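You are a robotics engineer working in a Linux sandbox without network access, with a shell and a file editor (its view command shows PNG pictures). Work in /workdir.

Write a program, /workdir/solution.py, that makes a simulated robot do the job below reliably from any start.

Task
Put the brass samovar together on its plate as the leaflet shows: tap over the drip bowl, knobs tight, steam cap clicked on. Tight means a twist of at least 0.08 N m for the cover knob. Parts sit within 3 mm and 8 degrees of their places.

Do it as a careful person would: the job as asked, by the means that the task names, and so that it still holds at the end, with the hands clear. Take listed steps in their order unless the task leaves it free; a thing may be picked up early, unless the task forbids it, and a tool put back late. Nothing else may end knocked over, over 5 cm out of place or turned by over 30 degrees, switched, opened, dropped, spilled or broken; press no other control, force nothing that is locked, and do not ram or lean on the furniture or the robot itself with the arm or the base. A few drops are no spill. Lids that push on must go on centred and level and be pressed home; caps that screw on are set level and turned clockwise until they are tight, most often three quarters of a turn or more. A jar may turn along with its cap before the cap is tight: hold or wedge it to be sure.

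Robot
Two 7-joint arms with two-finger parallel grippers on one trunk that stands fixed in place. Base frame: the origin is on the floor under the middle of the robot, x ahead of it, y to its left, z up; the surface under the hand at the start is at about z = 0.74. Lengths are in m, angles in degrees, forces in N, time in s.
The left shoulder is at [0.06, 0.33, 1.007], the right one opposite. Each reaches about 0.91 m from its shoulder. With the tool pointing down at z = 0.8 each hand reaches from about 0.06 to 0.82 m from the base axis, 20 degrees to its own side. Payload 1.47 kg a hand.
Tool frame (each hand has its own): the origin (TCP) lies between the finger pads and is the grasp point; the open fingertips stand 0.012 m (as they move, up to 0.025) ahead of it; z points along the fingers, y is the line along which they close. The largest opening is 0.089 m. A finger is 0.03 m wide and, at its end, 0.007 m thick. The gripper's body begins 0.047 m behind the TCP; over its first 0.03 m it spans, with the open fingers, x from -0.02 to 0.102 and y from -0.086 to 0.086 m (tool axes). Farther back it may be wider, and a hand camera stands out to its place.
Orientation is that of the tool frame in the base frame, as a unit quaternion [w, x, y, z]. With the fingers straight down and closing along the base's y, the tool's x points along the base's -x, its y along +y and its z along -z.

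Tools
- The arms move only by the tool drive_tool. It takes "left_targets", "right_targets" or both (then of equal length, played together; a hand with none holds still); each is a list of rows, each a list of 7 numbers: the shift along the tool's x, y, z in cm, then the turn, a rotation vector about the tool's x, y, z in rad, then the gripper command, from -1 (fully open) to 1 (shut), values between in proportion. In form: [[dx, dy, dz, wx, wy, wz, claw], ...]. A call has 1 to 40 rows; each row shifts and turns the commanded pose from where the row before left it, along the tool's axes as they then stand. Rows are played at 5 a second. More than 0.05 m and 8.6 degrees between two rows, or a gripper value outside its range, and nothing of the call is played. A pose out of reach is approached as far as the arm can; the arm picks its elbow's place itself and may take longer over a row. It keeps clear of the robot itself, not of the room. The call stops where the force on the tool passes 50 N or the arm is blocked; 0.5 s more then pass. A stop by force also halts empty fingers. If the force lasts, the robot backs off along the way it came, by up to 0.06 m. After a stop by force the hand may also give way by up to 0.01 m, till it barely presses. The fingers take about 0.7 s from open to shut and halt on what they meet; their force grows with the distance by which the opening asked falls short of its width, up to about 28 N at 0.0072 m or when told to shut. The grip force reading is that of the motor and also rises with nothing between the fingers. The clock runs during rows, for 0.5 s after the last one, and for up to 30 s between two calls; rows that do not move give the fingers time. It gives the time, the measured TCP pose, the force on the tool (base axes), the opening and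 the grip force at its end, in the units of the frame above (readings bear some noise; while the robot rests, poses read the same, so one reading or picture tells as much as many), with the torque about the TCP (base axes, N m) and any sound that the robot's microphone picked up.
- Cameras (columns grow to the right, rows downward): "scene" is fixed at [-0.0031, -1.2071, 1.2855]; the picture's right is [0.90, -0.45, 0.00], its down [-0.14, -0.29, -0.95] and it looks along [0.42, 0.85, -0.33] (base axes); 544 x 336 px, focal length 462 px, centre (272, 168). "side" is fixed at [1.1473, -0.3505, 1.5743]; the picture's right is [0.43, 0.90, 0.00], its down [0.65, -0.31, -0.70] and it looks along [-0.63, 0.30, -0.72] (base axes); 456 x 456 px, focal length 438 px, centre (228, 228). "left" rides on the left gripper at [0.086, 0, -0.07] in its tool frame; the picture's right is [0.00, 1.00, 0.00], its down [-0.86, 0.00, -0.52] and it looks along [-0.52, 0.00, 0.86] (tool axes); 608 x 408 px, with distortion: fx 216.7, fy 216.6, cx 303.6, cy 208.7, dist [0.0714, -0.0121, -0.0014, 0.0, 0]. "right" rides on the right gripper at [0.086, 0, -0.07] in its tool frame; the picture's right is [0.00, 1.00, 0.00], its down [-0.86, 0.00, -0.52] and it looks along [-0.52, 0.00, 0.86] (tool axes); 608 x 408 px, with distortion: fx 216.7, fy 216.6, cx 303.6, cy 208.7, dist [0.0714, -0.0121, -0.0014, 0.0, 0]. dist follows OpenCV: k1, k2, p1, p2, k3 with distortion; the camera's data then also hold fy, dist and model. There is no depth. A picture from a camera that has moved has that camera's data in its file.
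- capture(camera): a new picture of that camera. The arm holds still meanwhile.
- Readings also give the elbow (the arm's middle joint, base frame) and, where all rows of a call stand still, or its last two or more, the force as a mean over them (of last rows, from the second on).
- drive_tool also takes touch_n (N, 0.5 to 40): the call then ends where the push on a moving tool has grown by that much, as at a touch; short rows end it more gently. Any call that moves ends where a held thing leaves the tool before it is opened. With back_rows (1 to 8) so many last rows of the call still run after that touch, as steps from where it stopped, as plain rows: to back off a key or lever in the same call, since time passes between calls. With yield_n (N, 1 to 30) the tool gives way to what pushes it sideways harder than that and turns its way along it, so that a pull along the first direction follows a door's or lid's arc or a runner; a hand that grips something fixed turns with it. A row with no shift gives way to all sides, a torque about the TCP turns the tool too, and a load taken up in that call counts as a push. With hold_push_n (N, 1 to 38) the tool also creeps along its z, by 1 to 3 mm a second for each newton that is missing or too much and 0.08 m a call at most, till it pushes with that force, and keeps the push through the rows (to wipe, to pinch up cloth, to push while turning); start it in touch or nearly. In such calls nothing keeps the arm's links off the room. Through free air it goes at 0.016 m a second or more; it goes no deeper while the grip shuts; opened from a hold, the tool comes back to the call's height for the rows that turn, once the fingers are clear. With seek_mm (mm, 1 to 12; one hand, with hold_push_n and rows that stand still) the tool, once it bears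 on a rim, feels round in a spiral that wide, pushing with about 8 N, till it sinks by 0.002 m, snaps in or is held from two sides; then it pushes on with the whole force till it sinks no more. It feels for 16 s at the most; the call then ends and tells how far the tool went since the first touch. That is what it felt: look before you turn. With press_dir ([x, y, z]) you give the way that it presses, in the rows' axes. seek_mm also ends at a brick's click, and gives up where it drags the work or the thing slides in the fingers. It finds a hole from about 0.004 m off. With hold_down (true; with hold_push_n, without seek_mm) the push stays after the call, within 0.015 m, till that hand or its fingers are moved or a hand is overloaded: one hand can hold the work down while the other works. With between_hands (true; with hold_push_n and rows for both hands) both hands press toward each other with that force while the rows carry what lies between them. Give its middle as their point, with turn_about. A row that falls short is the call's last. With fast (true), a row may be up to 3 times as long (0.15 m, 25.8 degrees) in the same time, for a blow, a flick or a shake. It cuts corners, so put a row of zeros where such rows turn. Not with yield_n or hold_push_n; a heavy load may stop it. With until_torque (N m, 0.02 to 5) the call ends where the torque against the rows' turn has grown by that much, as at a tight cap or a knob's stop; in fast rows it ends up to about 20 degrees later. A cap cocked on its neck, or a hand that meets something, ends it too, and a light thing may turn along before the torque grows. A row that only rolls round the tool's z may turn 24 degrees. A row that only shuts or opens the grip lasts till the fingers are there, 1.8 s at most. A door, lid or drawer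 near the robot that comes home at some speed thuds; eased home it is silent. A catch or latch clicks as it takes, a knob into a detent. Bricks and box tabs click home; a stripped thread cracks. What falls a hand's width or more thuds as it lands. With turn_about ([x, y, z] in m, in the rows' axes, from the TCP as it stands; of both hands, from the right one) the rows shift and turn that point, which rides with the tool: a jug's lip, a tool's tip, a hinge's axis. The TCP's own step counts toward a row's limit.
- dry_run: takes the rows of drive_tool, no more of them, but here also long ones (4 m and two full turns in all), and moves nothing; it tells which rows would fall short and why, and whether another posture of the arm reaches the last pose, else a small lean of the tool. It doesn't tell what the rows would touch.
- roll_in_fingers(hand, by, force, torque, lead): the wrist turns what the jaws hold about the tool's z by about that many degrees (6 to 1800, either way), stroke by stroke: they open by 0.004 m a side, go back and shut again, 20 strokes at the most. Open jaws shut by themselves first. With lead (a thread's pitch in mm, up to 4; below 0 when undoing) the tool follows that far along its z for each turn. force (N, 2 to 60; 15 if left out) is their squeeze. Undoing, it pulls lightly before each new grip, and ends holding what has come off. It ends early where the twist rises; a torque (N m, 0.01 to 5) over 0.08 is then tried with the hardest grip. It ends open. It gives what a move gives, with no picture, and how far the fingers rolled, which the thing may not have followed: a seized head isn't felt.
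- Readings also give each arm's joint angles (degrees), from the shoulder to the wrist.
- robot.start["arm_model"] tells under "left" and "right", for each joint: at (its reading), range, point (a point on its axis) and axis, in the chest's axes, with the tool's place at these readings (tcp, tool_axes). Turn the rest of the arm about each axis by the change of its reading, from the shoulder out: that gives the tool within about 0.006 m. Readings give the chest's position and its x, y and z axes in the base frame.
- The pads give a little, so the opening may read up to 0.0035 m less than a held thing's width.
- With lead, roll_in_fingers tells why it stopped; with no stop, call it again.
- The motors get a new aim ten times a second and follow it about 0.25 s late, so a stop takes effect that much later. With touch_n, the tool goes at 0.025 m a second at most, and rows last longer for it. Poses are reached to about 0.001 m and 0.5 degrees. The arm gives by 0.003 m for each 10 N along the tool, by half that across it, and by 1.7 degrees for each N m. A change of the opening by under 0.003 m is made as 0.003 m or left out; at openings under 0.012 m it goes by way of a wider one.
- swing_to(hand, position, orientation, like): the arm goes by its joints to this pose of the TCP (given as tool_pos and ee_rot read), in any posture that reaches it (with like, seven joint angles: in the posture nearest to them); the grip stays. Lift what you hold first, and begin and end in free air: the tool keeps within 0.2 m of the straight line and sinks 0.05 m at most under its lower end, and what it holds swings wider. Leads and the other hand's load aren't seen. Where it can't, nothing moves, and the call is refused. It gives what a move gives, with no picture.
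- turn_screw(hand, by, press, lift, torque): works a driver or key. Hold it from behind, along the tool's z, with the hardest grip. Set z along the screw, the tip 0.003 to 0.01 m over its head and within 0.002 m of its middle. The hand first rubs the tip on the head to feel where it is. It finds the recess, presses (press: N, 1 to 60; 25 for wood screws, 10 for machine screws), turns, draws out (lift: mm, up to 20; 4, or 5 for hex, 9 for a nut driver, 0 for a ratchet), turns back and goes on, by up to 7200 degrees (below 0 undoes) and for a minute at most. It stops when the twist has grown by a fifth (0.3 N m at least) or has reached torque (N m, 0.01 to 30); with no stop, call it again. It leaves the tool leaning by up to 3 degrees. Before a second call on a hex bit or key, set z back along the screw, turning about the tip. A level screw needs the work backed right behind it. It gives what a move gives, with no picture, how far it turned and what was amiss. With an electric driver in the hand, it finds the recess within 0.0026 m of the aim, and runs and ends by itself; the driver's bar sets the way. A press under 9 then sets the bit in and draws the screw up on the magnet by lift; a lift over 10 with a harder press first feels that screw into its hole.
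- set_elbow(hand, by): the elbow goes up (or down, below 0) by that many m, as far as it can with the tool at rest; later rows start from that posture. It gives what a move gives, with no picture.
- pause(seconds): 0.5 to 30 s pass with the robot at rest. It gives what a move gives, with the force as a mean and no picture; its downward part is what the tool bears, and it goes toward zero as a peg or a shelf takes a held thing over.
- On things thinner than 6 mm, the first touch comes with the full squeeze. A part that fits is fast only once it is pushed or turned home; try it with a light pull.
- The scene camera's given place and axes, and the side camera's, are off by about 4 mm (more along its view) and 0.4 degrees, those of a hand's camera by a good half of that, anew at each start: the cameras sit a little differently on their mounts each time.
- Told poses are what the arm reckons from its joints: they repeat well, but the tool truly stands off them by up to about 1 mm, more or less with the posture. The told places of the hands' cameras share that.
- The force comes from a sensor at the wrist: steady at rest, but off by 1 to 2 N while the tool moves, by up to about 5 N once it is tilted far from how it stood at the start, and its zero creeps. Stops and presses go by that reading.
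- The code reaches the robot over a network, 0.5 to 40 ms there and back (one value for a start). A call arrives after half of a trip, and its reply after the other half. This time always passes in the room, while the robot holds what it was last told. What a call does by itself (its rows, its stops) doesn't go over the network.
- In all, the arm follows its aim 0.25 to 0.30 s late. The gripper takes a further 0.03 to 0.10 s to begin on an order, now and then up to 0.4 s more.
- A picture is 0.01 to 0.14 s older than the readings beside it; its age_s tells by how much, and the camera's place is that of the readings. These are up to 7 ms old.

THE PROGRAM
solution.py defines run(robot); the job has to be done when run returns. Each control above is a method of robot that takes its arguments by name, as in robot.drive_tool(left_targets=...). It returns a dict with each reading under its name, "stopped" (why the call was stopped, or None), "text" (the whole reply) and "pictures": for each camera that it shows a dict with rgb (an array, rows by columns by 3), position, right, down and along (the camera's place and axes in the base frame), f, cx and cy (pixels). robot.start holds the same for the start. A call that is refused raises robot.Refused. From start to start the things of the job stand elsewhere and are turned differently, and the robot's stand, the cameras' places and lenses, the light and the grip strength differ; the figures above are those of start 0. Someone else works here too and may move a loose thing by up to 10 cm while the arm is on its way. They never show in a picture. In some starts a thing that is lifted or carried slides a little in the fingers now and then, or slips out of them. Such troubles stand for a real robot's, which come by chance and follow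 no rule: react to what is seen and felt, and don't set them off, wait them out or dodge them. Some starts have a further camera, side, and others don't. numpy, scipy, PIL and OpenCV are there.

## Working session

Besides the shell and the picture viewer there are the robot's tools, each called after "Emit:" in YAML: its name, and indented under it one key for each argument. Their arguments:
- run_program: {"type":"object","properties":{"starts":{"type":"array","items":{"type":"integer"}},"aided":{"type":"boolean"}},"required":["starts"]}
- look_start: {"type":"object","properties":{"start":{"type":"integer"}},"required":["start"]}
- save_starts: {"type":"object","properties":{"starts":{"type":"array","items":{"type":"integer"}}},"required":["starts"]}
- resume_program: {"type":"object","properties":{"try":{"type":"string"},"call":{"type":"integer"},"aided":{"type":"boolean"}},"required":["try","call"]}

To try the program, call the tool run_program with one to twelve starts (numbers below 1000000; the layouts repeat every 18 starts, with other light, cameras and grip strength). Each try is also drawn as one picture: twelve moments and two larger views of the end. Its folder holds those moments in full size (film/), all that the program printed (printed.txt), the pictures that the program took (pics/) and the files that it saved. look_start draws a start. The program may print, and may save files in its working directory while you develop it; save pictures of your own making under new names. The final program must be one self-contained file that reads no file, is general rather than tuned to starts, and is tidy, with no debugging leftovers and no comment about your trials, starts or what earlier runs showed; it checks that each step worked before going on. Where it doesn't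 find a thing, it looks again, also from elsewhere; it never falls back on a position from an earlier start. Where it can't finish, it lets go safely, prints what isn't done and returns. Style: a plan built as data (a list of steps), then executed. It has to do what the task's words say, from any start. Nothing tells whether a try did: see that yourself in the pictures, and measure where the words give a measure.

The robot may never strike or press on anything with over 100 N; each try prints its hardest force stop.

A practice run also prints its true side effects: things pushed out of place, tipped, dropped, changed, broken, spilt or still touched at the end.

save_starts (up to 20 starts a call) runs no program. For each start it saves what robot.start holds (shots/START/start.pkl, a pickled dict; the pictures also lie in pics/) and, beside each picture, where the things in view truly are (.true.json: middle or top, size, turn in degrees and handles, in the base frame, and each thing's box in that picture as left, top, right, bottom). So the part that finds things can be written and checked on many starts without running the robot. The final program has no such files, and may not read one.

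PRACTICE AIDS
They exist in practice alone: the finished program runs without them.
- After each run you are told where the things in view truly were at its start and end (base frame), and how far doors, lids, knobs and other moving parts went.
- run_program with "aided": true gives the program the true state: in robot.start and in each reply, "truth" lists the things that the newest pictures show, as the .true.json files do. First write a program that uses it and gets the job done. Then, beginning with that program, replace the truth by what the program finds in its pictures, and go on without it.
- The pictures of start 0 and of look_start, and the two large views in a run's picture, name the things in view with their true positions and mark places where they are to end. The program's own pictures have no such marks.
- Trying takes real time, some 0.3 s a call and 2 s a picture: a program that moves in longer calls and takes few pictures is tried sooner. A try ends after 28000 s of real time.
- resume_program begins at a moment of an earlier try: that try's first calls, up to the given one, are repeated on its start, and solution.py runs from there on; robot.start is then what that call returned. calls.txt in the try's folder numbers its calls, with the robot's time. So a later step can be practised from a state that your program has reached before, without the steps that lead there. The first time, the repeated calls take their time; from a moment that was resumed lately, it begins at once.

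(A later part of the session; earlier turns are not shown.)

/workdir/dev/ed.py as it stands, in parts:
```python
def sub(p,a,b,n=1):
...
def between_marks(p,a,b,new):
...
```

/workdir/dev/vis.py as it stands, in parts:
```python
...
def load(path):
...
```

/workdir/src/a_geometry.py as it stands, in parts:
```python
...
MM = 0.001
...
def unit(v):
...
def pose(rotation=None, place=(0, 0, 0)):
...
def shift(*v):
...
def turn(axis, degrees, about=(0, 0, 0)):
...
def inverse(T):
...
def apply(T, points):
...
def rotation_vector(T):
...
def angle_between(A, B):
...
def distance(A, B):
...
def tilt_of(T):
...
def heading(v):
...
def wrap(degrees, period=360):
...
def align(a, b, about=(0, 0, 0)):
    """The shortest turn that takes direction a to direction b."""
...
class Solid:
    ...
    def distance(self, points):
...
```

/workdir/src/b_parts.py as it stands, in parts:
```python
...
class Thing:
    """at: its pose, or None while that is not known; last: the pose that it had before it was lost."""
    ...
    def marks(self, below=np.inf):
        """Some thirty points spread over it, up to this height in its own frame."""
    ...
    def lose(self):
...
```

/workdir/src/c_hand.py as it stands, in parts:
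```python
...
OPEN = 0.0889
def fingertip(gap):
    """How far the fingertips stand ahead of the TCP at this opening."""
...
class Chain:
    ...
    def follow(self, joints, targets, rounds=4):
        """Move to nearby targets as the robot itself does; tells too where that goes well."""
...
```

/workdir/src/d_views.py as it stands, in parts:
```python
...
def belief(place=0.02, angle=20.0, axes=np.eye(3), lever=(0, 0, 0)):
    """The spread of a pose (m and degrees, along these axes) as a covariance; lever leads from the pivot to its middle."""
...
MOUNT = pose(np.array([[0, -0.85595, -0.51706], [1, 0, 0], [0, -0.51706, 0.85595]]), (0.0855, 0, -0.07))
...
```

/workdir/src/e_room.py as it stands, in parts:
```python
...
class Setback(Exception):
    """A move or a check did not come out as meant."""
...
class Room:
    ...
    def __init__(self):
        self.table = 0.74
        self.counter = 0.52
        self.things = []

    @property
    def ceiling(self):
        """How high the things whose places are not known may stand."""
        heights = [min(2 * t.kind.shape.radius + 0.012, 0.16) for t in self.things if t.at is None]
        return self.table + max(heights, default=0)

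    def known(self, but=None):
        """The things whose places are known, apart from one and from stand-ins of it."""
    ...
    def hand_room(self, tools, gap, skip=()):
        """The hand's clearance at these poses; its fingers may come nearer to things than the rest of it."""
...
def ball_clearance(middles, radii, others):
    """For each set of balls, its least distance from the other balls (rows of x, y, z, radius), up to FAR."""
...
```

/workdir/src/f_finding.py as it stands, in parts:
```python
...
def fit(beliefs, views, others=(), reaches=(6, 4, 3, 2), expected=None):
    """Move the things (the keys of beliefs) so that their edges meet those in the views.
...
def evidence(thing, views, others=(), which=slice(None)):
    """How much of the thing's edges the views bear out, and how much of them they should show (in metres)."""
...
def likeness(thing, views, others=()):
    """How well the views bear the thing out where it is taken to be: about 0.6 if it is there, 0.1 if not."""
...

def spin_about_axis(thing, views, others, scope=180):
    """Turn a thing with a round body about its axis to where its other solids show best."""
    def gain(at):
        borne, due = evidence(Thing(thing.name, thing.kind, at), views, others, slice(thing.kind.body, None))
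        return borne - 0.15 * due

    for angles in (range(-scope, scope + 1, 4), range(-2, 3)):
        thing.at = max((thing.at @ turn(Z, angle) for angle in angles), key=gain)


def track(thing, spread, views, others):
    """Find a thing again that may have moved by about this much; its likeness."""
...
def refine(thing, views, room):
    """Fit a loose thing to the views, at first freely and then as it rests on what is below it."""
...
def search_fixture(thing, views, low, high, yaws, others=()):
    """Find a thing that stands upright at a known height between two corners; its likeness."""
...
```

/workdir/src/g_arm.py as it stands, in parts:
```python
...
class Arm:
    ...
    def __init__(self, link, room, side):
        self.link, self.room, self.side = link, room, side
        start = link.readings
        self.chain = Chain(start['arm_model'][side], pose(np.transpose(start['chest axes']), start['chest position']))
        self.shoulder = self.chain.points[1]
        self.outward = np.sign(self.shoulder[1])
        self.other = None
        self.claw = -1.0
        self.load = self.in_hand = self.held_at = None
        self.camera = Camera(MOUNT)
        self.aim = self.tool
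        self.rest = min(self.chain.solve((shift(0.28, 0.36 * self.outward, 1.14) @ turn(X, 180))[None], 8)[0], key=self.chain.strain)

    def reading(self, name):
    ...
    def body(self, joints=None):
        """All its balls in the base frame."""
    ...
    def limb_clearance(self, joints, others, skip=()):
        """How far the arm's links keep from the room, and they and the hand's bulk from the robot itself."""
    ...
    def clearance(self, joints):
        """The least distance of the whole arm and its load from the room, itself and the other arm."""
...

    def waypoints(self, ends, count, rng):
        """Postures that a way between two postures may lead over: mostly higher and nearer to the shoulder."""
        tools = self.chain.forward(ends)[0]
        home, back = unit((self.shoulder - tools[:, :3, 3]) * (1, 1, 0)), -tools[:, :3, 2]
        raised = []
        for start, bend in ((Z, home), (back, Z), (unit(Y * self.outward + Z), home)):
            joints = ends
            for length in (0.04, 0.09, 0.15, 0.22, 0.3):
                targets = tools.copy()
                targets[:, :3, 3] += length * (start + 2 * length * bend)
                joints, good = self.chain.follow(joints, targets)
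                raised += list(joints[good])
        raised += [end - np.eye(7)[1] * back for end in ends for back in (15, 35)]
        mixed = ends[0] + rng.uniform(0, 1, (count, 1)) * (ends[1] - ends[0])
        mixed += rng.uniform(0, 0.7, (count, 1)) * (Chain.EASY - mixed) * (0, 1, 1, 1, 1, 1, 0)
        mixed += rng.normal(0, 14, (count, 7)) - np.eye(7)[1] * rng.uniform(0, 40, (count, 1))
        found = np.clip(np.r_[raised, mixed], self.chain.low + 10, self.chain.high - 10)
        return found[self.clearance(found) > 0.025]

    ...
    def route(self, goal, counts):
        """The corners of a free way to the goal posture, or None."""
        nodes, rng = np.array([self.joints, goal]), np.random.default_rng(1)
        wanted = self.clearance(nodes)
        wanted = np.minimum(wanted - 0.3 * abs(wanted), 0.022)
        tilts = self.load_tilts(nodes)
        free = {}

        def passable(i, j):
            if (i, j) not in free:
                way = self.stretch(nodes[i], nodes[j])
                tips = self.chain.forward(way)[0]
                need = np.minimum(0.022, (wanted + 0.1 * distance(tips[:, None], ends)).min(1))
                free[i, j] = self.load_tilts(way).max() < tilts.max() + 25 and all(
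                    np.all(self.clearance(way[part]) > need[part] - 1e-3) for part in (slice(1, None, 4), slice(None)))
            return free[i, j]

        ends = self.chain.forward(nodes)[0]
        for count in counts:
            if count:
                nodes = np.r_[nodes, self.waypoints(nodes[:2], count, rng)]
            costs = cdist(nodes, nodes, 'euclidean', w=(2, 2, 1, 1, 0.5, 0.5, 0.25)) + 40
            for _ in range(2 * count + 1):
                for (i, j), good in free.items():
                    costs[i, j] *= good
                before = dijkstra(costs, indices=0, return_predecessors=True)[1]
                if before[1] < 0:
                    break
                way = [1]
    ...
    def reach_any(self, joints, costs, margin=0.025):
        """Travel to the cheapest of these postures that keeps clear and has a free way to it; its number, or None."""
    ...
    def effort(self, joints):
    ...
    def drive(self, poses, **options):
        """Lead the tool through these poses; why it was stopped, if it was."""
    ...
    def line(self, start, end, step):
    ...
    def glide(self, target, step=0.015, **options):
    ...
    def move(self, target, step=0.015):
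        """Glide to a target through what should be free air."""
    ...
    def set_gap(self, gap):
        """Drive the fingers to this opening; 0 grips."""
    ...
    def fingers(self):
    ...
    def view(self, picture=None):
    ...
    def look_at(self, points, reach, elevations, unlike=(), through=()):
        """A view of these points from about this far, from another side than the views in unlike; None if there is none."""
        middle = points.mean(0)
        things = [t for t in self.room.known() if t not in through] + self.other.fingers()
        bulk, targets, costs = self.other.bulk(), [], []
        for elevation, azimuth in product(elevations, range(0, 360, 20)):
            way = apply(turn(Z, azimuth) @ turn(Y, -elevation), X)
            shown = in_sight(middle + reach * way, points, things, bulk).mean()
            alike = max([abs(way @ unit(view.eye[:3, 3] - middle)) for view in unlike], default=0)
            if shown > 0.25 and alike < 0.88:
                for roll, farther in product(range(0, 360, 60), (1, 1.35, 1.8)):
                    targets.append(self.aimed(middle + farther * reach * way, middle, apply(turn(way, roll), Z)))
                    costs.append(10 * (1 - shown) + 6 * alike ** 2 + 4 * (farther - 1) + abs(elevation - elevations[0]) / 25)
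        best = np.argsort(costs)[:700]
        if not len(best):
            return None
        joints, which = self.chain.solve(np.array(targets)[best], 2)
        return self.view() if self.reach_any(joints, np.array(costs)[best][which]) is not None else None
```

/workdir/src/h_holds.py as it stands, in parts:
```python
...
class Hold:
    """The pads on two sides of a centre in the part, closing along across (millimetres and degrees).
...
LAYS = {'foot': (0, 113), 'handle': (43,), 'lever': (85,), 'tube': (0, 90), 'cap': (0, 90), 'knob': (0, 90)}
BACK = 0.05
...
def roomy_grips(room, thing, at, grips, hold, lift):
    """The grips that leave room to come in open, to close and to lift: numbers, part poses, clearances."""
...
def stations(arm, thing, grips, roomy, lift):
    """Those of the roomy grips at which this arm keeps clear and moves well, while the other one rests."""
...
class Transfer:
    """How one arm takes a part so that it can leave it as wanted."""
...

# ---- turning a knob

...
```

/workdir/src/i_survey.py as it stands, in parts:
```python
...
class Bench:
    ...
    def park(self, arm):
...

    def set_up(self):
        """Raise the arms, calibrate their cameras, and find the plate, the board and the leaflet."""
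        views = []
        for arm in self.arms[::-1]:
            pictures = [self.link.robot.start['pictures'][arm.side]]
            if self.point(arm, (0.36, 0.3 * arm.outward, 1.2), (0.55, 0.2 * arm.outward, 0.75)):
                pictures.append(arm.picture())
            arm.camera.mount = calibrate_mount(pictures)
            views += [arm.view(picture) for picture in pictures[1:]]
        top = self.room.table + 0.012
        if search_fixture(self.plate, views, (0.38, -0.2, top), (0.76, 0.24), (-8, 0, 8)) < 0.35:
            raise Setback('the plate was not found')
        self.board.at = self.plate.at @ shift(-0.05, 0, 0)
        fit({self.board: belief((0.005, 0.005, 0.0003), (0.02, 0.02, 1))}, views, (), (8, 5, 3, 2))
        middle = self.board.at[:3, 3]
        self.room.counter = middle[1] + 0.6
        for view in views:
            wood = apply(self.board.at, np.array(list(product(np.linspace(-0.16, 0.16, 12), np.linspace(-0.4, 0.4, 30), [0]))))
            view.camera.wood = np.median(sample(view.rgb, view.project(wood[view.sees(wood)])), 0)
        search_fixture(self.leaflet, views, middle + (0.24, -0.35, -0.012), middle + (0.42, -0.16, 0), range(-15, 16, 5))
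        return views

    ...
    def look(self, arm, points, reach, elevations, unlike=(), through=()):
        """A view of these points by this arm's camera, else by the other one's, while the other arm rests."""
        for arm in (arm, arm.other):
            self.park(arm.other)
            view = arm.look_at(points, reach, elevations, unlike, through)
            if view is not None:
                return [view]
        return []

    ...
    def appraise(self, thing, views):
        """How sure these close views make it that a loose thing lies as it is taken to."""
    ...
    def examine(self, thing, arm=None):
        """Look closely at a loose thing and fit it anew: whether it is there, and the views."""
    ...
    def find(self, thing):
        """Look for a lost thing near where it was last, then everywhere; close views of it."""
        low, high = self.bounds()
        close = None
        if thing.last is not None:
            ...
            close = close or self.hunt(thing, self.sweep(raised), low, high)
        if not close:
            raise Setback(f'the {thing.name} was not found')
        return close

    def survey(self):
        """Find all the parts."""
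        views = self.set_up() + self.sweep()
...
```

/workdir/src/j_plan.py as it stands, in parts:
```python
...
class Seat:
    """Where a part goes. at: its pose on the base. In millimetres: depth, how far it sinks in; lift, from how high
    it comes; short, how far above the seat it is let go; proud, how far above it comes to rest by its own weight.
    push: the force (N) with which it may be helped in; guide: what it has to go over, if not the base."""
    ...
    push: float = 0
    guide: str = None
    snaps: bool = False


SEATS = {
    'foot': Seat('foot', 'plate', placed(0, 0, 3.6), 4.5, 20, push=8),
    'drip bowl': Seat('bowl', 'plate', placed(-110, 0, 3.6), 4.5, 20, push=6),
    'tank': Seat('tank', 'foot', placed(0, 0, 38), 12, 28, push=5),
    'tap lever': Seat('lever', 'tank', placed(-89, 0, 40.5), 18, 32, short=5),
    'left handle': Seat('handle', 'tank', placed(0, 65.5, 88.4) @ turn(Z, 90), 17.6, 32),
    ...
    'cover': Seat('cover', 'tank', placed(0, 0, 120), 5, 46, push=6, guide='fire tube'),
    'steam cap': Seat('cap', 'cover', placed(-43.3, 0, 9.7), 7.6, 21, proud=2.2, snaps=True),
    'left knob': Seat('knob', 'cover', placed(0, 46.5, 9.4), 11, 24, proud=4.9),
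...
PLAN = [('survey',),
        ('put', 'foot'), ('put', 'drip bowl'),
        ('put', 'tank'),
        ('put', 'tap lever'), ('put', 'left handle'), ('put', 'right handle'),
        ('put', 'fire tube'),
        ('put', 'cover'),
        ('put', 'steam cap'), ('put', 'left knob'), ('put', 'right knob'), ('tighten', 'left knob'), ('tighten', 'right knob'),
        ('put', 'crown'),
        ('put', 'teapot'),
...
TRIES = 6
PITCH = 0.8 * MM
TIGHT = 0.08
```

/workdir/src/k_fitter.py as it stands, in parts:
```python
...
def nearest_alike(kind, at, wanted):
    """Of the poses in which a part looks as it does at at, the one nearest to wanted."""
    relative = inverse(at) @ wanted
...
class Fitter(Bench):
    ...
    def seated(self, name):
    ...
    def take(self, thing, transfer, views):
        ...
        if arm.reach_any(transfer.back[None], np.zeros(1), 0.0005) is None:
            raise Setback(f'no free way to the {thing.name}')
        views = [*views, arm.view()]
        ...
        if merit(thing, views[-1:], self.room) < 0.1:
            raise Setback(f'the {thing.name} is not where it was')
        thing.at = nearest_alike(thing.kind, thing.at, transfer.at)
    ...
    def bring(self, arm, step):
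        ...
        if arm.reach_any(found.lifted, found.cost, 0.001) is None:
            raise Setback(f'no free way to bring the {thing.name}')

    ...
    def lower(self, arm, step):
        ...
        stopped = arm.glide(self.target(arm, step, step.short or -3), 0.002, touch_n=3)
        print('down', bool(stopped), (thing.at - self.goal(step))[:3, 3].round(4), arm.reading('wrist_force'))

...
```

```bash
cd /workdir/dev; cat > tmp.py <<'E'
from ed import *
between_marks('src/h_holds.py',"# ---- turning a knob",None,'''# ---- pressing the cap, and turning a knob while the other hand steadies the cover

PRESS = Hold((0, 0, 21), 0, (-1.5,), (0, -10, 10), play=0)
TWIST = Hold((0, 0, 23), 21, (5,), (0, -15, 15, -30, 30, -45, 45, -60, 60), play=2)
STEADY = {name: Hold((0, 0, height), width, (5,), (-90, -75, -60, 60, 75, 90), (0, -5, 5, -9, 9), play=4)
          for name, height, width in (('knob', 21, 21), ('cap', 11, 17))}
NOTCH = 15


def holds_in_place(arm, thing, hold):
    """The ways for an arm to take hold of a thing that stays where it is, and the postures at the thing."""
    grips, costs = hold.grips(thing.kind)
    found = stations(arm, thing, grips, roomy_grips(arm.room, thing, thing.at, grips, hold, 0), 0)
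    costs = costs[found.grip] + found.cost
    order = np.argsort(costs)
    return [Transfer(costs[k], arm, hold, grips[found.grip[k]], found.at[k], found.back[k], 0) for k in order], found.joints[order]


def longest_stroke(arm, knob):
    """The best clockwise swing of this hand round an upright knob: its first hold, and its postures a NOTCH apart."""
    ways, joints = holds_in_place(arm, knob, TWIST)
    if not ways:
        return None, joints
    tools, resting = np.array([way.at @ way.grip for way in ways]), arm.other.body(arm.other.rest)
    trails, lengths, live = [joints], np.zeros(len(ways)), np.arange(len(ways))
    for count in range(1, 22):
        turned = turn(Z, -NOTCH * count, knob.middle) @ tools[live]
        joints, good = arm.chain.follow(trails[-1][live], turned)
        good &= (arm.room.hand_room(turned, TWIST.gap, [knob]) > 0.0005) & (abs(joints - trails[-1][live]).max(1, initial=0) < 30)
        good[good] = arm.limb_clearance(joints[good], resting, [knob]) > 0.012
        trails.append(trails[-1].copy())
        trails[-1][live], live = joints, live[good]
        lengths[live] += 1
    best = np.argmin([way.cost + 150 / (length + 0.1) for way, length in zip(ways, lengths)])
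    return ways[best], np.array(trails)[:int(lengths[best]) + 1, best]


def twists(arm, knob, anchors):
    """Ways for this arm to turn a knob in strokes while the other one holds one of the anchors:
    the cost, this arm's hold, the stroke's angle, the anchor, and the other arm's hold."""
    def sparse(body):
        return body[(body[:, 3] > 0.005) | (np.arange(len(body)) % 5 == 0)]

    first, postures = longest_stroke(arm, knob)
    if len(postures) < 5:
        return []
    sweep, found = np.array([sparse(arm.body(joints)) for joints in postures]), []
    for anchor in anchors:
        ways, joints = holds_in_place(arm.other, anchor, STEADY[anchor.kind.name])
        for way, posture in list(zip(ways, joints))[:300]:
            others = np.r_[sparse(arm.other.body(posture)), sparse(arm.other.body(way.back))]
            blocked = np.flatnonzero(np.r_[True, ball_clearance(sweep[..., :3], sweep[0, :, 3], others) < 0.018, True])
            start, length = blocked[np.diff(blocked).argmax()], np.diff(blocked).max() - 2
            if length > 3:
                found.append((first.cost + way.cost + 150 / length, start, length, anchor, way))
    chosen = []
    for cost, start, length, anchor, way in sorted(found, key=lambda entry: entry[0])[:40]:
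        at = turn(Z, -NOTCH * start, knob.middle) @ first.at
        back = arm.chain.follow(postures[start][None], (at @ first.grip @ shift(0, 0, -BACK))[None])[0][0]
        chosen.append((cost, Transfer(cost, arm, TWIST, first.grip, at, back, 0), NOTCH * length, anchor, way))
    return chosen
''')
sub('src/g_arm.py',"""        nodes, rng = np.array([self.joints, goal]), np.random.default_rng(1)
""","""        nodes = np.array([self.joints, goal])
""")
sub('src/g_arm.py',"self.waypoints(nodes[:2], count, rng)","self.waypoints(nodes[:2], count)")
sub('src/g_arm.py',"def waypoints(self, ends, count, rng):","def waypoints(self, ends, count):")
sub('src/g_arm.py',"        raised = []\n","        raised, rng = [], self.rng\n")
sub('src/g_arm.py',"        self.claw = -1.0\n","        self.rng = np.random.default_rng(1)\n        self.claw = -1.0\n")
sub('src/g_arm.py',"from another side than the views in unlike; None if there is none.","from another side than the eyes in unlike; None if there is none.")
sub('src/g_arm.py',"unit(view.eye[:3, 3] - middle)) for view in unlike]","unit(eye[:3, 3] - middle)) for eye in unlike]")
sub('src/i_survey.py',"arm.look_at(points, reach, elevations, unlike, through)","arm.look_at(points, reach, elevations, [view.eye for view in unlike], through)")
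sub('src/e_room.py',"for t in self.things if t.at is None]\n        return self.table","for t in self.things if t.at is None and t not in self.missing]\n        return self.table")
sub('src/e_room.py',"        self.things = []\n","        self.things = []\n        self.missing = set()\n")
sub('src/e_room.py','"""How high the things whose places are not known may stand."""','"""How high the things whose places are not known may stand, apart from those that were looked for in vain."""')
sub('src/i_survey.py',"""        if not close:
            raise Setback(f'the {thing.name} was not found')
        return close
""","""        if not close:
            self.room.missing.add(thing)
            raise Setback(f'the {thing.name} was not found')
        self.room.missing.discard(thing)
        return close
""")
sub('src/j_plan.py',"""        ('put', 'steam cap'), ('put', 'left knob'), ('put', 'right knob'), ('tighten', 'left knob'), ('tighten', 'right knob'),
""","""        ('put', 'steam cap'), ('click', 'steam cap'),
        ('put', 'left knob'), ('put', 'right knob'), ('tighten', 'left knob'), ('tighten', 'right knob'),
""")
sub('src/j_plan.py',"    guide: str = None\n    snaps: bool = False\n","    guide: str = None\n")
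sub('src/j_plan.py',", snaps=True","")
sub('src/j_plan.py',"how far above it comes to rest by its own weight.","how far above it stays until pressed or turned.")
E
python3 tmp.py
cat > ../src/k_mover.py <<'E'
# ---------------------------------------------------------------- moving one part

NUDGES = np.array([(0, 0, 0), (0, 0, 0), (1, 0, 0), (-1, 0, 0), (0, 1, 0), (0, -1, 0)]) * MM


def nearest_alike(kind, at, wanted):
    """Of the poses in which a part looks as it does at at, the one nearest to wanted."""
    relative = inverse(at) @ wanted
    angle = np.degrees(np.arctan2(relative[1, 0] - relative[0, 1], relative[0, 0] + relative[1, 1]))
    return at @ turn(Z, angle - wrap(angle, 360 / kind.turns) if kind.turns else angle)


class Mover(Bench):
    """Takes parts and lowers them into seats. seated: the things in their seats; tried: the holds used so far."""

    def __init__(self, robot):
        super().__init__(robot)
        self.seated = {'board': self.board, 'plate': self.plate}
        self.tried = []

    def goal(self, seat):
        at = self.seated[seat.base].at @ seat.at
        if seat.guide:
            guide = self.seated[seat.guide]
            at = shift((apply(guide.at, Z * guide.kind.shape.high[2]) - at[:3, 3]) * (1, 1, 0)) @ at
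        return at

    # ---- choosing a way

    def staleness(self, way):
        """What it costs that this hold is like one that has been tried."""
        tool = way.at @ way.grip
        return sum(3 for arm, old in self.tried if arm is way.arm and distance(old, tool) < 0.02 and angle_between(old, tool) < 25)

    def transfers(self, thing, seat):
        goal = self.goal(seat)
        rise = max(0.04, seat.lift * MM) if np.linalg.norm((thing.at - goal)[:2, 3]) < 0.06 else 0.04
        found = transfers(self.arms, thing, rise, shift(Z * seat.short * MM) @ goal, (seat.lift - seat.short) * MM)
        for way in found:
            way.cost += self.staleness(way)
        return sorted(found, key=lambda way: way.cost)

    def free_spots(self, thing):
        """Places on the board (its frame) with much room round them and in easy reach."""
        radius = thing.kind.shape.radius
        grid = np.array(list(product(np.arange(-0.14, 0.15, 0.02), np.arange(-0.38, 0.39, 0.02), [0])))
        grid = grid[abs(grid[:, 0]) < 0.15 - radius / 2]
        places = apply(self.board.at, grid)
        others = np.concatenate([apply(t.at, t.kind.skin) for t in self.room.known(thing)])
        others = others[others[:, 2] > places[0, 2] + 0.002]
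        room = (cdist(places[:, :2], others[:, :2]) - 0.3 * np.minimum(others[:, 2] - places[0, 2], 0.2)).min(1) - radius
        score = 25 * np.minimum(room, 0.08) - 3 * abs(places[:, 0] - 0.5) - 2 * abs(abs(places[:, 1]) - 0.2)
        score -= np.linalg.norm(places - thing.middle, axis=1)
        spots = []
        while len(spots) < 3 and np.any(room > 0):
            spots.append(grid[np.argmax(np.where(room > 0, score, -np.inf))])
            room[np.linalg.norm(grid - spots[-1], axis=1) < 0.12] = 0
        return spots

    def lay_bys(self, thing, spot, rest):
        """Seats on the board at this spot for a thing in this rest, turned in every way."""
        rest = rest @ shift(-thing.kind.shape.middle)
        rest = shift(spot - Z * apply(rest, thing.kind.skin)[:, 2].min()) @ rest
        upright = tilt_of(rest) < 1
        yaws = range(0, 360, 360 if upright and not thing.kind.turns else 30)
        return [Seat(thing.kind.name, 'board', turn(Z, yaw, spot) @ rest, 0, 30, short=0 if upright else 2) for yaw in yaws]

    def rests(self, thing):
        """The sure ways for a thing to lie, then leans from which it may topple into one, the most upright first."""
        sure = [turn(Y, tilt) for tilt in LAYS.get(thing.kind.name, (0,))]
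        now, axis = pose(thing.at[:3, :3]), rotation_vector(align(thing.at[:3, 2], Z))
        return sure, [turn(axis, tilt_of(now) - tilt) @ now for tilt in (*range(30, int(tilt_of(now)) - 20, 15), tilt_of(now))]

    def plan(self, thing, seat):
        """Where to take a thing next, to its seat or to a lay-by on the way, and the transfers that lead there."""
        ways = self.transfers(thing, seat)
        if ways:
            return seat, ways
        spots, (sure, leaning), dead_ends = self.free_spots(thing), self.rests(thing), []
        for spot, rest in product(spots, sure):
            found = []
            for stop in self.lay_bys(thing, spot, rest):
                ways = self.transfers(thing, stop)
                onward = ways and self.transfers(Thing(thing.name, thing.kind, self.goal(stop)), seat)
                if onward:
                    found.append((ways[0].cost + onward[0].cost - 2 * np.log(len(onward)), stop, ways))
                elif ways and tilt_of(rest) < tilt_of(thing.at) - 20:
                    dead_ends.append((stop, ways))
            if found:
                return min(found, key=lambda entry: entry[0])[1:]
        if dead_ends:
            return dead_ends[0]
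        for rest, spot in product(leaning, spots[:2]):
            found = [(stop, self.transfers(thing, stop)) for stop in self.lay_bys(thing, spot, rest)]
            if any(ways for _, ways in found):
                return min(found, key=lambda entry: entry[1][0].cost if entry[1] else np.inf)
        raise Setback(f'no way to take the {thing.name}')

    # ---- taking

    def come_near(self, thing, ways):
        """Bring the open hand of the best of these ways close to the thing; the way that it took."""
        arm, hold = ways[0].arm, ways[0].hold
        ways = [way for way in ways if way.arm is arm and way.hold is hold][:60]
        arm.set_gap(hold.gap)
        number = arm.reach_any(np.array([way.back for way in ways]), np.array([2 * way.cost for way in ways]), 0.0005)
        way = ways[number or 0]
        self.tried.append((arm, way.at @ way.grip))
        if number is None:
            raise Setback(f'no free way to the {thing.name}')
        return way

    def close_in(self, thing, way):
        """Feel the last stretch forward until the thing lies between the fingers."""
        arm, tool = way.arm, nearest_alike(thing.kind, thing.at, way.at) @ way.grip
        arm.move(tool @ shift(0, 0, -way.hold.depths[0] * MM - 0.015))
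        arm.glide(tool, 0.005, touch_n=4)
        if distance(arm.tool, tool) > 0.003:
            raise Setback(f'the fingers met something on their way to the {thing.name}')

    def take(self, thing, ways, views):
        self.park(ways[0].arm.other)
        way = self.come_near(thing, ways)
        arm, views = way.arm, [*views, way.arm.view()]
        refine(thing, views, self.room)
        if self.appraise(thing, views[-1:]) < 0.25:
            raise Setback(f'the {thing.name} is not where it was')
        thing.at = nearest_alike(thing.kind, thing.at, way.at)
        self.close_in(thing, way)
        arm.grip(way.hold.width * MM)
        arm.load, arm.in_hand, arm.held_at = thing, inverse(arm.tool) @ thing.at, arm.gap
        arm.in_hand[1, 3] = inverse(way.grip)[1, 3]
        arm.move(shift(Z * way.rise) @ arm.aim, 0.01)
        return way

    # ---- placing

    def bring(self, arm, seat):
        """Carry the load to above its seat, turned so that the hand can lower it."""
        thing, grip = arm.load, inverse(arm.in_hand)
        ats = self.goal(seat) @ thing.kind.symmetries
        least = np.min([self.room.hand_room(shift(Z * height * MM) @ ats @ grip, arm.gap + 0.006, [thing])
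                        for height in np.linspace(seat.short + seat.proud, seat.lift, 4)], 0)
        good = least > np.clip(least.max() - 0.0005, -0.001, 0.001)
        roomy = np.zeros(good.sum(), int), shift(Z * seat.short * MM) @ ats[good], np.clip(least[good], 0.0005, 0.005)
        found = stations(arm, thing, grip[None], roomy, (seat.lift - seat.short) * MM)
        self.park(arm.other)
        if arm.reach_any(found.lifted, found.cost, 0.001) is None:
            raise Setback(f'no free way to bring the {thing.name}')

    def sight(self, arm, seat, views):
        """Fit the load, which may have slid in the fingers, and what it is to go on; how well both are borne out."""
        base = self.seated[seat.guide or seat.base]
        thing, others, expected = arm.load, self.room.known(), arm.load.at
        lever = thing.middle - apply(arm.tool, Z * (fingertip(arm.gap) - 0.007))
        firm, slid = (belief(place, angle, arm.tool[:3, :3], lever)
                      for place, angle in ((0.0004, (1.5, 1.5, 2)), ((0.003, 0.0006, 0.003), (3, 8, 3))))
        moved = Thing(thing.name, thing.kind, expected)
        fit({thing: firm}, views, others)
        if track(moved, slid, views, others) > likeness(thing, views, others) + 0.03:
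            thing.at, firm = moved.at, slid
        if base.kind.body:
            spin_about_axis(base, views, others, 4)
        stands = {} if base in (self.board, self.plate) else {base: belief((0.0015, 0.0015, 0.0005), (0.3, 0.3, 2))}
        fit({thing: firm, **stands}, views, others, (5, 3, 2, 2), expected)
        arm.in_hand = inverse(arm.tool) @ thing.at
        return likeness(thing, views, others), 1 if base is self.board else borne_out(base, views, others)

    def target(self, arm, seat, height):
        """The tool pose that holds the load this high (mm) over its seat."""
        return shift(Z * height * MM) @ nearest_alike(arm.load.kind, self.goal(seat), arm.load.at) @ inverse(arm.in_hand)

    def make_room(self, arm, tools):
        """Park the other arm if it is in the way of these tool poses; whether it could stay."""
        bodies = np.array([arm.body(joints) for joints in (arm.joints, *arm.postures(tools))])
        if ball_clearance(bodies[..., :3], bodies[0, :, 3], arm.other.body()).min() > 0.012:
            return True
        self.park(arm.other)
        return False

    def line_up(self, arm, seat, eyes):
        """Hold the load straight over its seat as both cameras see it, the other one from elsewhere than these eyes;
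        whether that camera still watches."""
        thing, watching = arm.load, False
        for _ in range(4):
            if watching:
                seen = arm.other.view()
            else:
                seen = seat.base != 'board' and arm.other.look_at(
                    thing.marks(0.02), 0.11 + thing.kind.shape.radius, (20, 8, 35, 50, 65), [arm.tool @ MOUNT, *eyes], [thing])
            own = arm.view()
            arm.drive(arm.aim[None]) if False else None
            if min(self.sight(arm, seat, [own, seen] if seen else [own])) < 0.2 and seat.base != 'board':
                raise Setback(f'the {thing.name} or its seat is not where it was')
            hover, low = (self.target(arm, seat, height) for height in (seat.lift, seat.short + seat.proud))
            way = np.r_[arm.line(arm.tool, hover, 0.02), arm.line(hover, low, 0.02)]
            if len(arm.postures(way)) < len(way) or self.room.hand_room(way, arm.gap + 0.003, [thing]).min() < -0.001:
                self.bring(arm, seat)
                watching = False
                continue
            close = np.linalg.norm((hover @ arm.in_hand - thing.at)[:2, 3]) < 0.003 and angle_between(arm.tool, hover) < 2.5
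            watching = self.make_room(arm, np.r_[way, [low @ shift(0, 0, -BACK)]] if close else way[:1]) and bool(seen)
            arm.move(hover, 0.005)
            if close:
                eyes += [seen.eye] if seen and not eyes else []
                return watching
        raise Setback(f'the {thing.name} could not be lined up')

    def lower(self, arm, seat, nudge):
        """Let the load down until it bears; whether that is in its seat."""
        hover, near, end = (shift(nudge) @ self.target(arm, seat, height)
                            for height in (seat.lift, seat.depth + 3, seat.short or seat.proud - 5))
        slack = np.clip(seat.depth / 2, 2.3, 3)

        def excess():
            return (arm.load.at - self.goal(seat))[2, 3] / MM - seat.short - seat.proud

        if nudge.any():
            arm.move(hover)
        stopped = arm.drive(np.r_[arm.line(hover, near, 0.005), arm.line(near, end, 0.002)], touch_n=3)
        if stopped and seat.push and excess() > 1:
            stopped = arm.glide(end, 0.002, touch_n=seat.push)
        if not stopped and not seat.short:
            arm.glide(shift(Z * (arm.tool - arm.aim)[2, 3]) @ arm.aim)
        if abs(excess()) < slack or seat.base == 'board':
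            return True
        arm.move(hover, 0.008)
        return False

    def place(self, arm, seat):
        """Put the load into a seat, still holding it; whether the other camera watches."""
        self.bring(arm, seat)
        eyes = []
        for nudge in NUDGES:
            watching = self.line_up(arm, seat, eyes)
            if self.lower(arm, seat, nudge):
                return watching
        raise Setback(f'the {arm.load.name} would not go in')

    def let_go(self, arm, gap):
        arm.load = None
        arm.set_gap(gap)
        arm.move(arm.aim @ shift(0, 0, -BACK))

    # ---- after a setback

    def put_aside(self, arm):
        """Set the load down on the board in any way that the hand allows."""
        thing = arm.load
        self.back_off(arm)
        for rest, spot in product(sum(self.rests(thing), []), self.free_spots(thing)):
            for stop in self.lay_bys(thing, spot, rest):
                with suppress(Setback):
                    self.place(arm, stop)
                    self.let_go(arm, min(arm.gap + 0.01, OPEN))
                if arm.load is None:
                    return

    def back_off(self, arm):
        """Move the hand away from whatever it is close to, by the freer of two ways."""
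        if arm.load is None and arm.claw == 1 and arm.gap > 0.002:
            arm.set_gap(arm.gap + 0.006)
        if arm.clearance(arm.joints[None])[0] < 0.01:
            ways = [arm.line(arm.aim, end, 0.005) for end in (arm.aim @ shift(0, 0, -BACK), shift(Z * BACK) @ arm.aim)]
            ways = [way[:len(arm.postures(way))] for way in ways]
            arm.drive(max(ways, key=lambda way: np.sum(arm.clearance(arm.postures(way)) + 0.2) if len(way) else 0), touch_n=6)

    def withdraw(self):
        """Empty both hands and take them out of the way."""
        for arm in sorted(self.arms, key=lambda arm: arm.load is not None):
            with suppress(Setback):
                if arm.load is not None:
                    self.put_aside(arm)
                self.back_off(arm)
        for arm in (*self.arms, self.arms[0]):
            with suppress(Setback):
                self.park(arm)
E
sed -i '/arm.drive(arm.aim\[None\]) if False else None/d' ../src/k_mover.py
rm ../src/k_fitter.py
cat > ../src/l_fitter.py <<'E'
# ---------------------------------------------------------------- the steps of the plan

class Fitter(Mover):
    """Carries out the plan. done: the steps that have been carried out and still hold."""

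    def __init__(self, robot):
        super().__init__(robot)
        self.done = set()

    # ---- putting a part in its seat

    def choose(self, seat):
        """The loose part that goes most easily to a seat, and the arm that is to look at it."""
        for thing in self.loose:
            if thing.at is None and thing not in self.room.missing:
                with suppress(Setback):
                    self.find(thing)
        free = [t for t in self.loose if t.kind.name == seat.part and t not in self.seated.values()]
        if all(thing.at is None for thing in free):
            self.find(free[0])
        free = sorted((t for t in free if t.at is not None), key=lambda t: distance(t.at, self.goal(seat)))
        if distance(free[0].at, self.goal(seat)) < 0.04:
            free = free[:1]
        found = [(way, thing) for thing in free for way in self.transfers(thing, seat)[:1]]
        if not found:
            return free[0], None
        way, thing = min(found, key=lambda pair: pair[0].cost)
        return thing, way.arm

    def put(self, name):
        seat = SEATS[name]
        thing, arm = self.choose(seat)
        self.link.sounds.clear()
        for _ in range(4):
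            there, views = self.examine(thing, arm)
            if not there:
                thing.lose()
                views = self.find(thing)
            stop, ways = self.plan(thing, seat)
            way = self.take(thing, ways, views)
            arm = way.arm
            watching = self.place(arm, stop)
            self.let_go(arm, way.hold.gap)
            if stop is seat:
                self.check(name, thing, [arm.view(), arm.other.view()] if watching else [arm.view()], seat.proud)
                self.seated[name] = thing
                return
        raise Setback(f'the {thing.name} could not be brought into a useful position')

    def sits(self, thing, goal, views):
        """Fit a part to these views; whether they show it at the goal pose."""
        others = self.room.known()
        if thing.kind.body:
            spin_about_axis(thing, views, others, 8)
        fit({thing: belief((0.001, 0.001, 0.0015), (1, 1, 2))}, views, others)
        thing.at = nearest_alike(thing.kind, thing.at, goal)
        off = inverse(goal) @ thing.at
        return (np.linalg.norm(off[:3, 3]) < 0.003 and tilt_of(off) < 6.5 and abs(heading(off[:3, 0])) < 5
                and borne_out(thing, views, others) > 0.25)

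    def check(self, name, thing, views, proud):
        """Make sure that a part is in its seat, with a closer look in case of doubt."""
        goal, before = shift(Z * proud * MM) @ self.goal(SEATS[name]), thing.at
        if not self.sits(thing, goal, views):
            thing.at, views = before, []
            for arm in self.arms:
                views += self.look(arm, thing.marks(), 0.12 + 1.2 * thing.kind.shape.radius, (25, 40, 10, 60), views, [thing])
            track(thing, belief(0.002, 4), views, self.room.known())
            if not self.sits(thing, goal, views):
                raise Setback(f'the {name} is not in its seat')
        thing.at = shift(Z * (goal - thing.at)[2, 3]) @ align(thing.at[:3, 2], Z, thing.middle) @ thing.at

    # ---- the steam cap

    def clicked(self):
        return any('snap' in sound or 'click' in sound for sound in self.link.sounds)

    def click(self, name):
        """Press the cap home with the shut fingers, a little harder each time, until it is heard to click."""
        cap = self.seated[name]
        ways = [way for arm in self.arms for way in holds_in_place(arm, cap, PRESS)[0]]
        if not ways:
            raise Setback(f'no way to press the {name}')
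        ways.sort(key=lambda way: way.cost + self.staleness(way) + way.arm.effort(way.back))
        self.park(ways[0].arm.other)
        way = self.come_near(cap, ways)
        arm = way.arm
        self.close_in(cap, way)
        free = arm.reading('wrist_force')[2]
        arm.glide(shift(-Z * 0.006) @ arm.aim, 0.001, touch_n=2.5)
        touching = arm.aim
        for _ in range(14):
            if self.clicked() or arm.reading('wrist_force')[2] - free > 20 or distance(arm.tool, touching) > 0.005:
                break
            arm.glide(shift(-Z * 0.001) @ arm.aim)
        arm.glide(touching, 0.002)
        arm.move(touching @ shift(0, 0, -BACK))
        arm.set_gap(0.03)
        if not self.clicked():
            raise Setback(f'the {name} did not click')
        self.check(name, cap, [arm.view()], 0)

    # ---- the knobs

    def tighten(self, name):
        """Screw a knob down with one hand while the other one holds the cover by its cap or its other knob."""
        knob = self.seated[name]
        anchors = [t for t in self.seated.values() if t.kind.name in STEADY and t is not knob]
        standing, knob.at = knob.at, shift(Z * (self.goal(SEATS[name]) - knob.at)[2, 3]) @ knob.at
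        for arm in self.arms:
            arm.set_gap(0.029)
        found = [twist for arm in self.arms for twist in twists(arm, knob, anchors)]
        knob.at = standing
        if not found:
            raise Setback(f'no way to turn the {name}')
        _, way, angle, anchor, steady = min(found, key=lambda t: t[0] + self.staleness(t[1]) + self.staleness(t[4]))
        arm = way.arm
        self.park(arm)
        self.come_near(anchor, [steady])
        self.come_near(knob, [way])
        self.refit(anchor)
        self.close_in(anchor, steady)
        arm.other.grip(steady.hold.width * MM)
        self.refit(knob)
        knob.at = shift(Z * (way.at - knob.at)[2, 3]) @ knob.at
        self.close_in(knob, way)
        twist = self.wind(arm, knob.middle, angle)
        self.let_go(arm, TWIST.gap)
        self.let_go(arm.other, steady.hold.gap)
        if twist < 1.2 * TIGHT:
            knob.at = standing
            raise Setback(f'the {name} did not get tight')
        self.check(name, knob, [arm.view(), arm.other.view()], 0)

    def refit(self, thing):
        """Fit a small upright part on the cover to both cameras' views."""
        fit({thing: belief((0.001, 0.001, 0.001), 0.05)}, [arm.view() for arm in self.arms], self.room.known())

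    def wind(self, arm, axis, angle):
        """Turn what lies between the fingers clockwise about the upright through axis, in strokes of this angle,
        until it is tight; the twist that it took."""
        start = arm.aim
        step = 20 if start[2, 2] < -0.9999 else 8

        def arc(first, last, step):
            angles = np.linspace(first, last, int(abs(last - first) / step) + 2)[1:]
            return np.array([shift(-Z * PITCH * a / 360) @ turn(Z, -a, axis) @ start for a in angles])

        def reopen():
            reached = (heading(start[:3, 1]) - heading(arm.aim[:3, 1]) + 10) % 360 - 10
            arm.set_gap(TWIST.gap)
            if distance(arm.aim, arc(0, reached, step)[-1]) > 1e-5:
                arm.glide(arc(0, reached, step)[-1])
            if arm.drive(arc(reached, 0, step * 1.07)):
                raise Setback('the hand was stopped beside the knob')

        def twist():
            arm.drive(np.array([arm.aim] * 3))
            return (arm.reading('moment') + np.cross(arm.tool[:3, 3] - axis, arm.reading('wrist_force')))[2]

        felt = [0]
        for _ in range(int(9 * 360 / angle)):
            arm.grip(TWIST.width * MM)
            stopped = arm.drive(arc(0, angle, step), until_torque=0.05)
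            reopen()
            if stopped:
                arm.grip(TWIST.width * MM)
                slack, felt = twist(), []
                for tool in arc(0, min(angle, 60), 4):
                    arm.drive(tool[None])
                    felt.append(twist() - slack)
                    if np.mean(felt[-2:]) > 1.7 * TIGHT:
                        break
                if np.mean(felt[-2:]) > 1.2 * TIGHT:
                    break
                reopen()
        return np.mean(felt[-2:])

    # ---- the whole

    def inspect(self):
        """Look the samovar over from both sides. What has left its seat is to be put there anew."""
        parts = {name: thing for name, thing in self.seated.items() if name in SEATS}
        points, views = np.concatenate([thing.marks()[::3] for thing in (self.plate, *parts.values())]), []
        for arm in self.arms:
            views += self.look(arm, points, 0.2 + 0.4 * np.ptp(points[:, 2]), (30, 45, 15), views, [self.plate, *parts.values()])
        if borne_out(self.plate, views, self.room.known()) < 0.25:
            self.find_plate(views)
        for name, thing in reversed(parts.items()):
            if borne_out(thing, views, self.room.known()) > 0.25:
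                continue
            try:
                self.check(name, thing, views, (thing.at - self.goal(SEATS[name]))[2, 3] / MM)
            except Setback as setback:
                if any(name in (SEATS[other].base, SEATS[other].guide) for other in self.seated if other in SEATS):
                    print(f'{setback}, and other parts rest on it')
                else:
                    print(setback)
                    del self.seated[name]
                    self.done -= {step for step in self.done if name in step}

    def work(self, plan):
        """Carry out the steps in their order, each with some tries; the steps that are left undone."""
        tries = Counter()
        while left := [step for step in plan if step not in self.done]:
            step = left[0]
            if tries[step] == TRIES:
                break
            tries[step] += 1
            try:
                getattr(self, step[0])(*step[1:])
                if all(earlier in self.done for earlier in plan[:plan.index(step)]):
                    self.done.add(step)
                self.tried.clear()
            except Setback as setback:
                print(f"{' '.join(step)}: {setback}")
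                self.withdraw()
                if plan[0] in self.done:
                    with suppress(Setback):
                        self.inspect()
        self.withdraw()
        return left


def run(robot):
    left = Fitter(robot).work(PLAN)
    print('Not done: ' + ', '.join(' '.join(step) for step in left) if left else 'The samovar is put together.')
E
python3 - <<'E'
from ed import *
sub('src/f_finding.py','''def spin_about_axis(''','''def borne_out(thing, views, others):
    """The share of the thing's edges that the views bear out, with the benefit of the doubt where they show little."""
    borne, due = evidence(thing, views, others)
    return (borne + 0.3 * thing.kind.shape.radius) / (due + 0.6 * thing.kind.shape.radius)


def spin_about_axis(''')
between_marks('src/i_survey.py',"        top = self.room.table + 0.012\n","        self.board.at = self.plate.at","        self.find_plate(views)\n")
sub('src/i_survey.py',"    def set_up(self):",'''    def find_plate(self, views):
        plate = Thing('plate', self.plate.kind)
        if search_fixture(plate, views, (0.36, -0.22, self.room.table + 0.012), (0.8, 0.26), (-8, 0, 8), self.room.known(plate)) < 0.3:
            raise Setback('the plate was not found')
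        self.plate.at = plate.at

    def set_up(self):''')
E
```

```text
(no output)
```

```bash
cd /workdir; ls; wc -l src/*.py dev/*.py; cat dev/build.sh
```

```text
dev
pics
runs
shots
show_true.py
solution.py
src
src_bak1
start0
v
   298 src/a_geometry.py
   163 src/b_parts.py
   127 src/c_hand.py
   216 src/d_views.py
    84 src/e_room.py
   268 src/f_finding.py
   304 src/g_arm.py
   204 src/h_holds.py
   160 src/i_survey.py
    51 src/j_plan.py
   276 src/k_mover.py
   227 src/l_fitter.py
    40 dev/ba.py
    45 dev/base0.py
    29 dev/c1.py
    30 dev/crops.py
    20 dev/d1.py
    29 dev/d2.py
    27 dev/d3.py
    23 dev/d4.py
    11 dev/d5.py
    50 dev/data.py
    27 dev/e1.py
    32 dev/e2.py
    53 dev/e3.py
    13 dev/e4.py
    27 dev/e5.py
     7 dev/e6.py
     4 dev/ed.py
    25 dev/fing0.py
    50 dev/fing1.py
    73 dev/h.py
    18 dev/k2.py
     9 dev/k3.py
    19 dev/kin1.py
    11 dev/lib.py
    29 dev/off.py
    39 dev/ov.py
    19 dev/p1.py
   141 dev/pm.py
     4 dev/s1.py
    10 dev/show.py
     6 dev/t1.py
    11 dev/t2.py
     7 dev/t3.py
    22 dev/t4.py
    12 dev/t5.py
    14 dev/t6.py
    92 dev/tmp.py
    28 dev/vis.py
    14 dev/why.py
    25 dev/x1.py
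    11 dev/x2.py
  3534 total
#!/bin/bash
# usage: build.sh [extra files]; concatenates src and the extras into solution.py
cd /workdir; out=solution.py; : > $out
for f in src/*.py "$@"; do cat $f >> $out; printf '\n\n' >> $out; done
python3 -c "import ast;ast.parse(open('/workdir/solution.py').read())"
```

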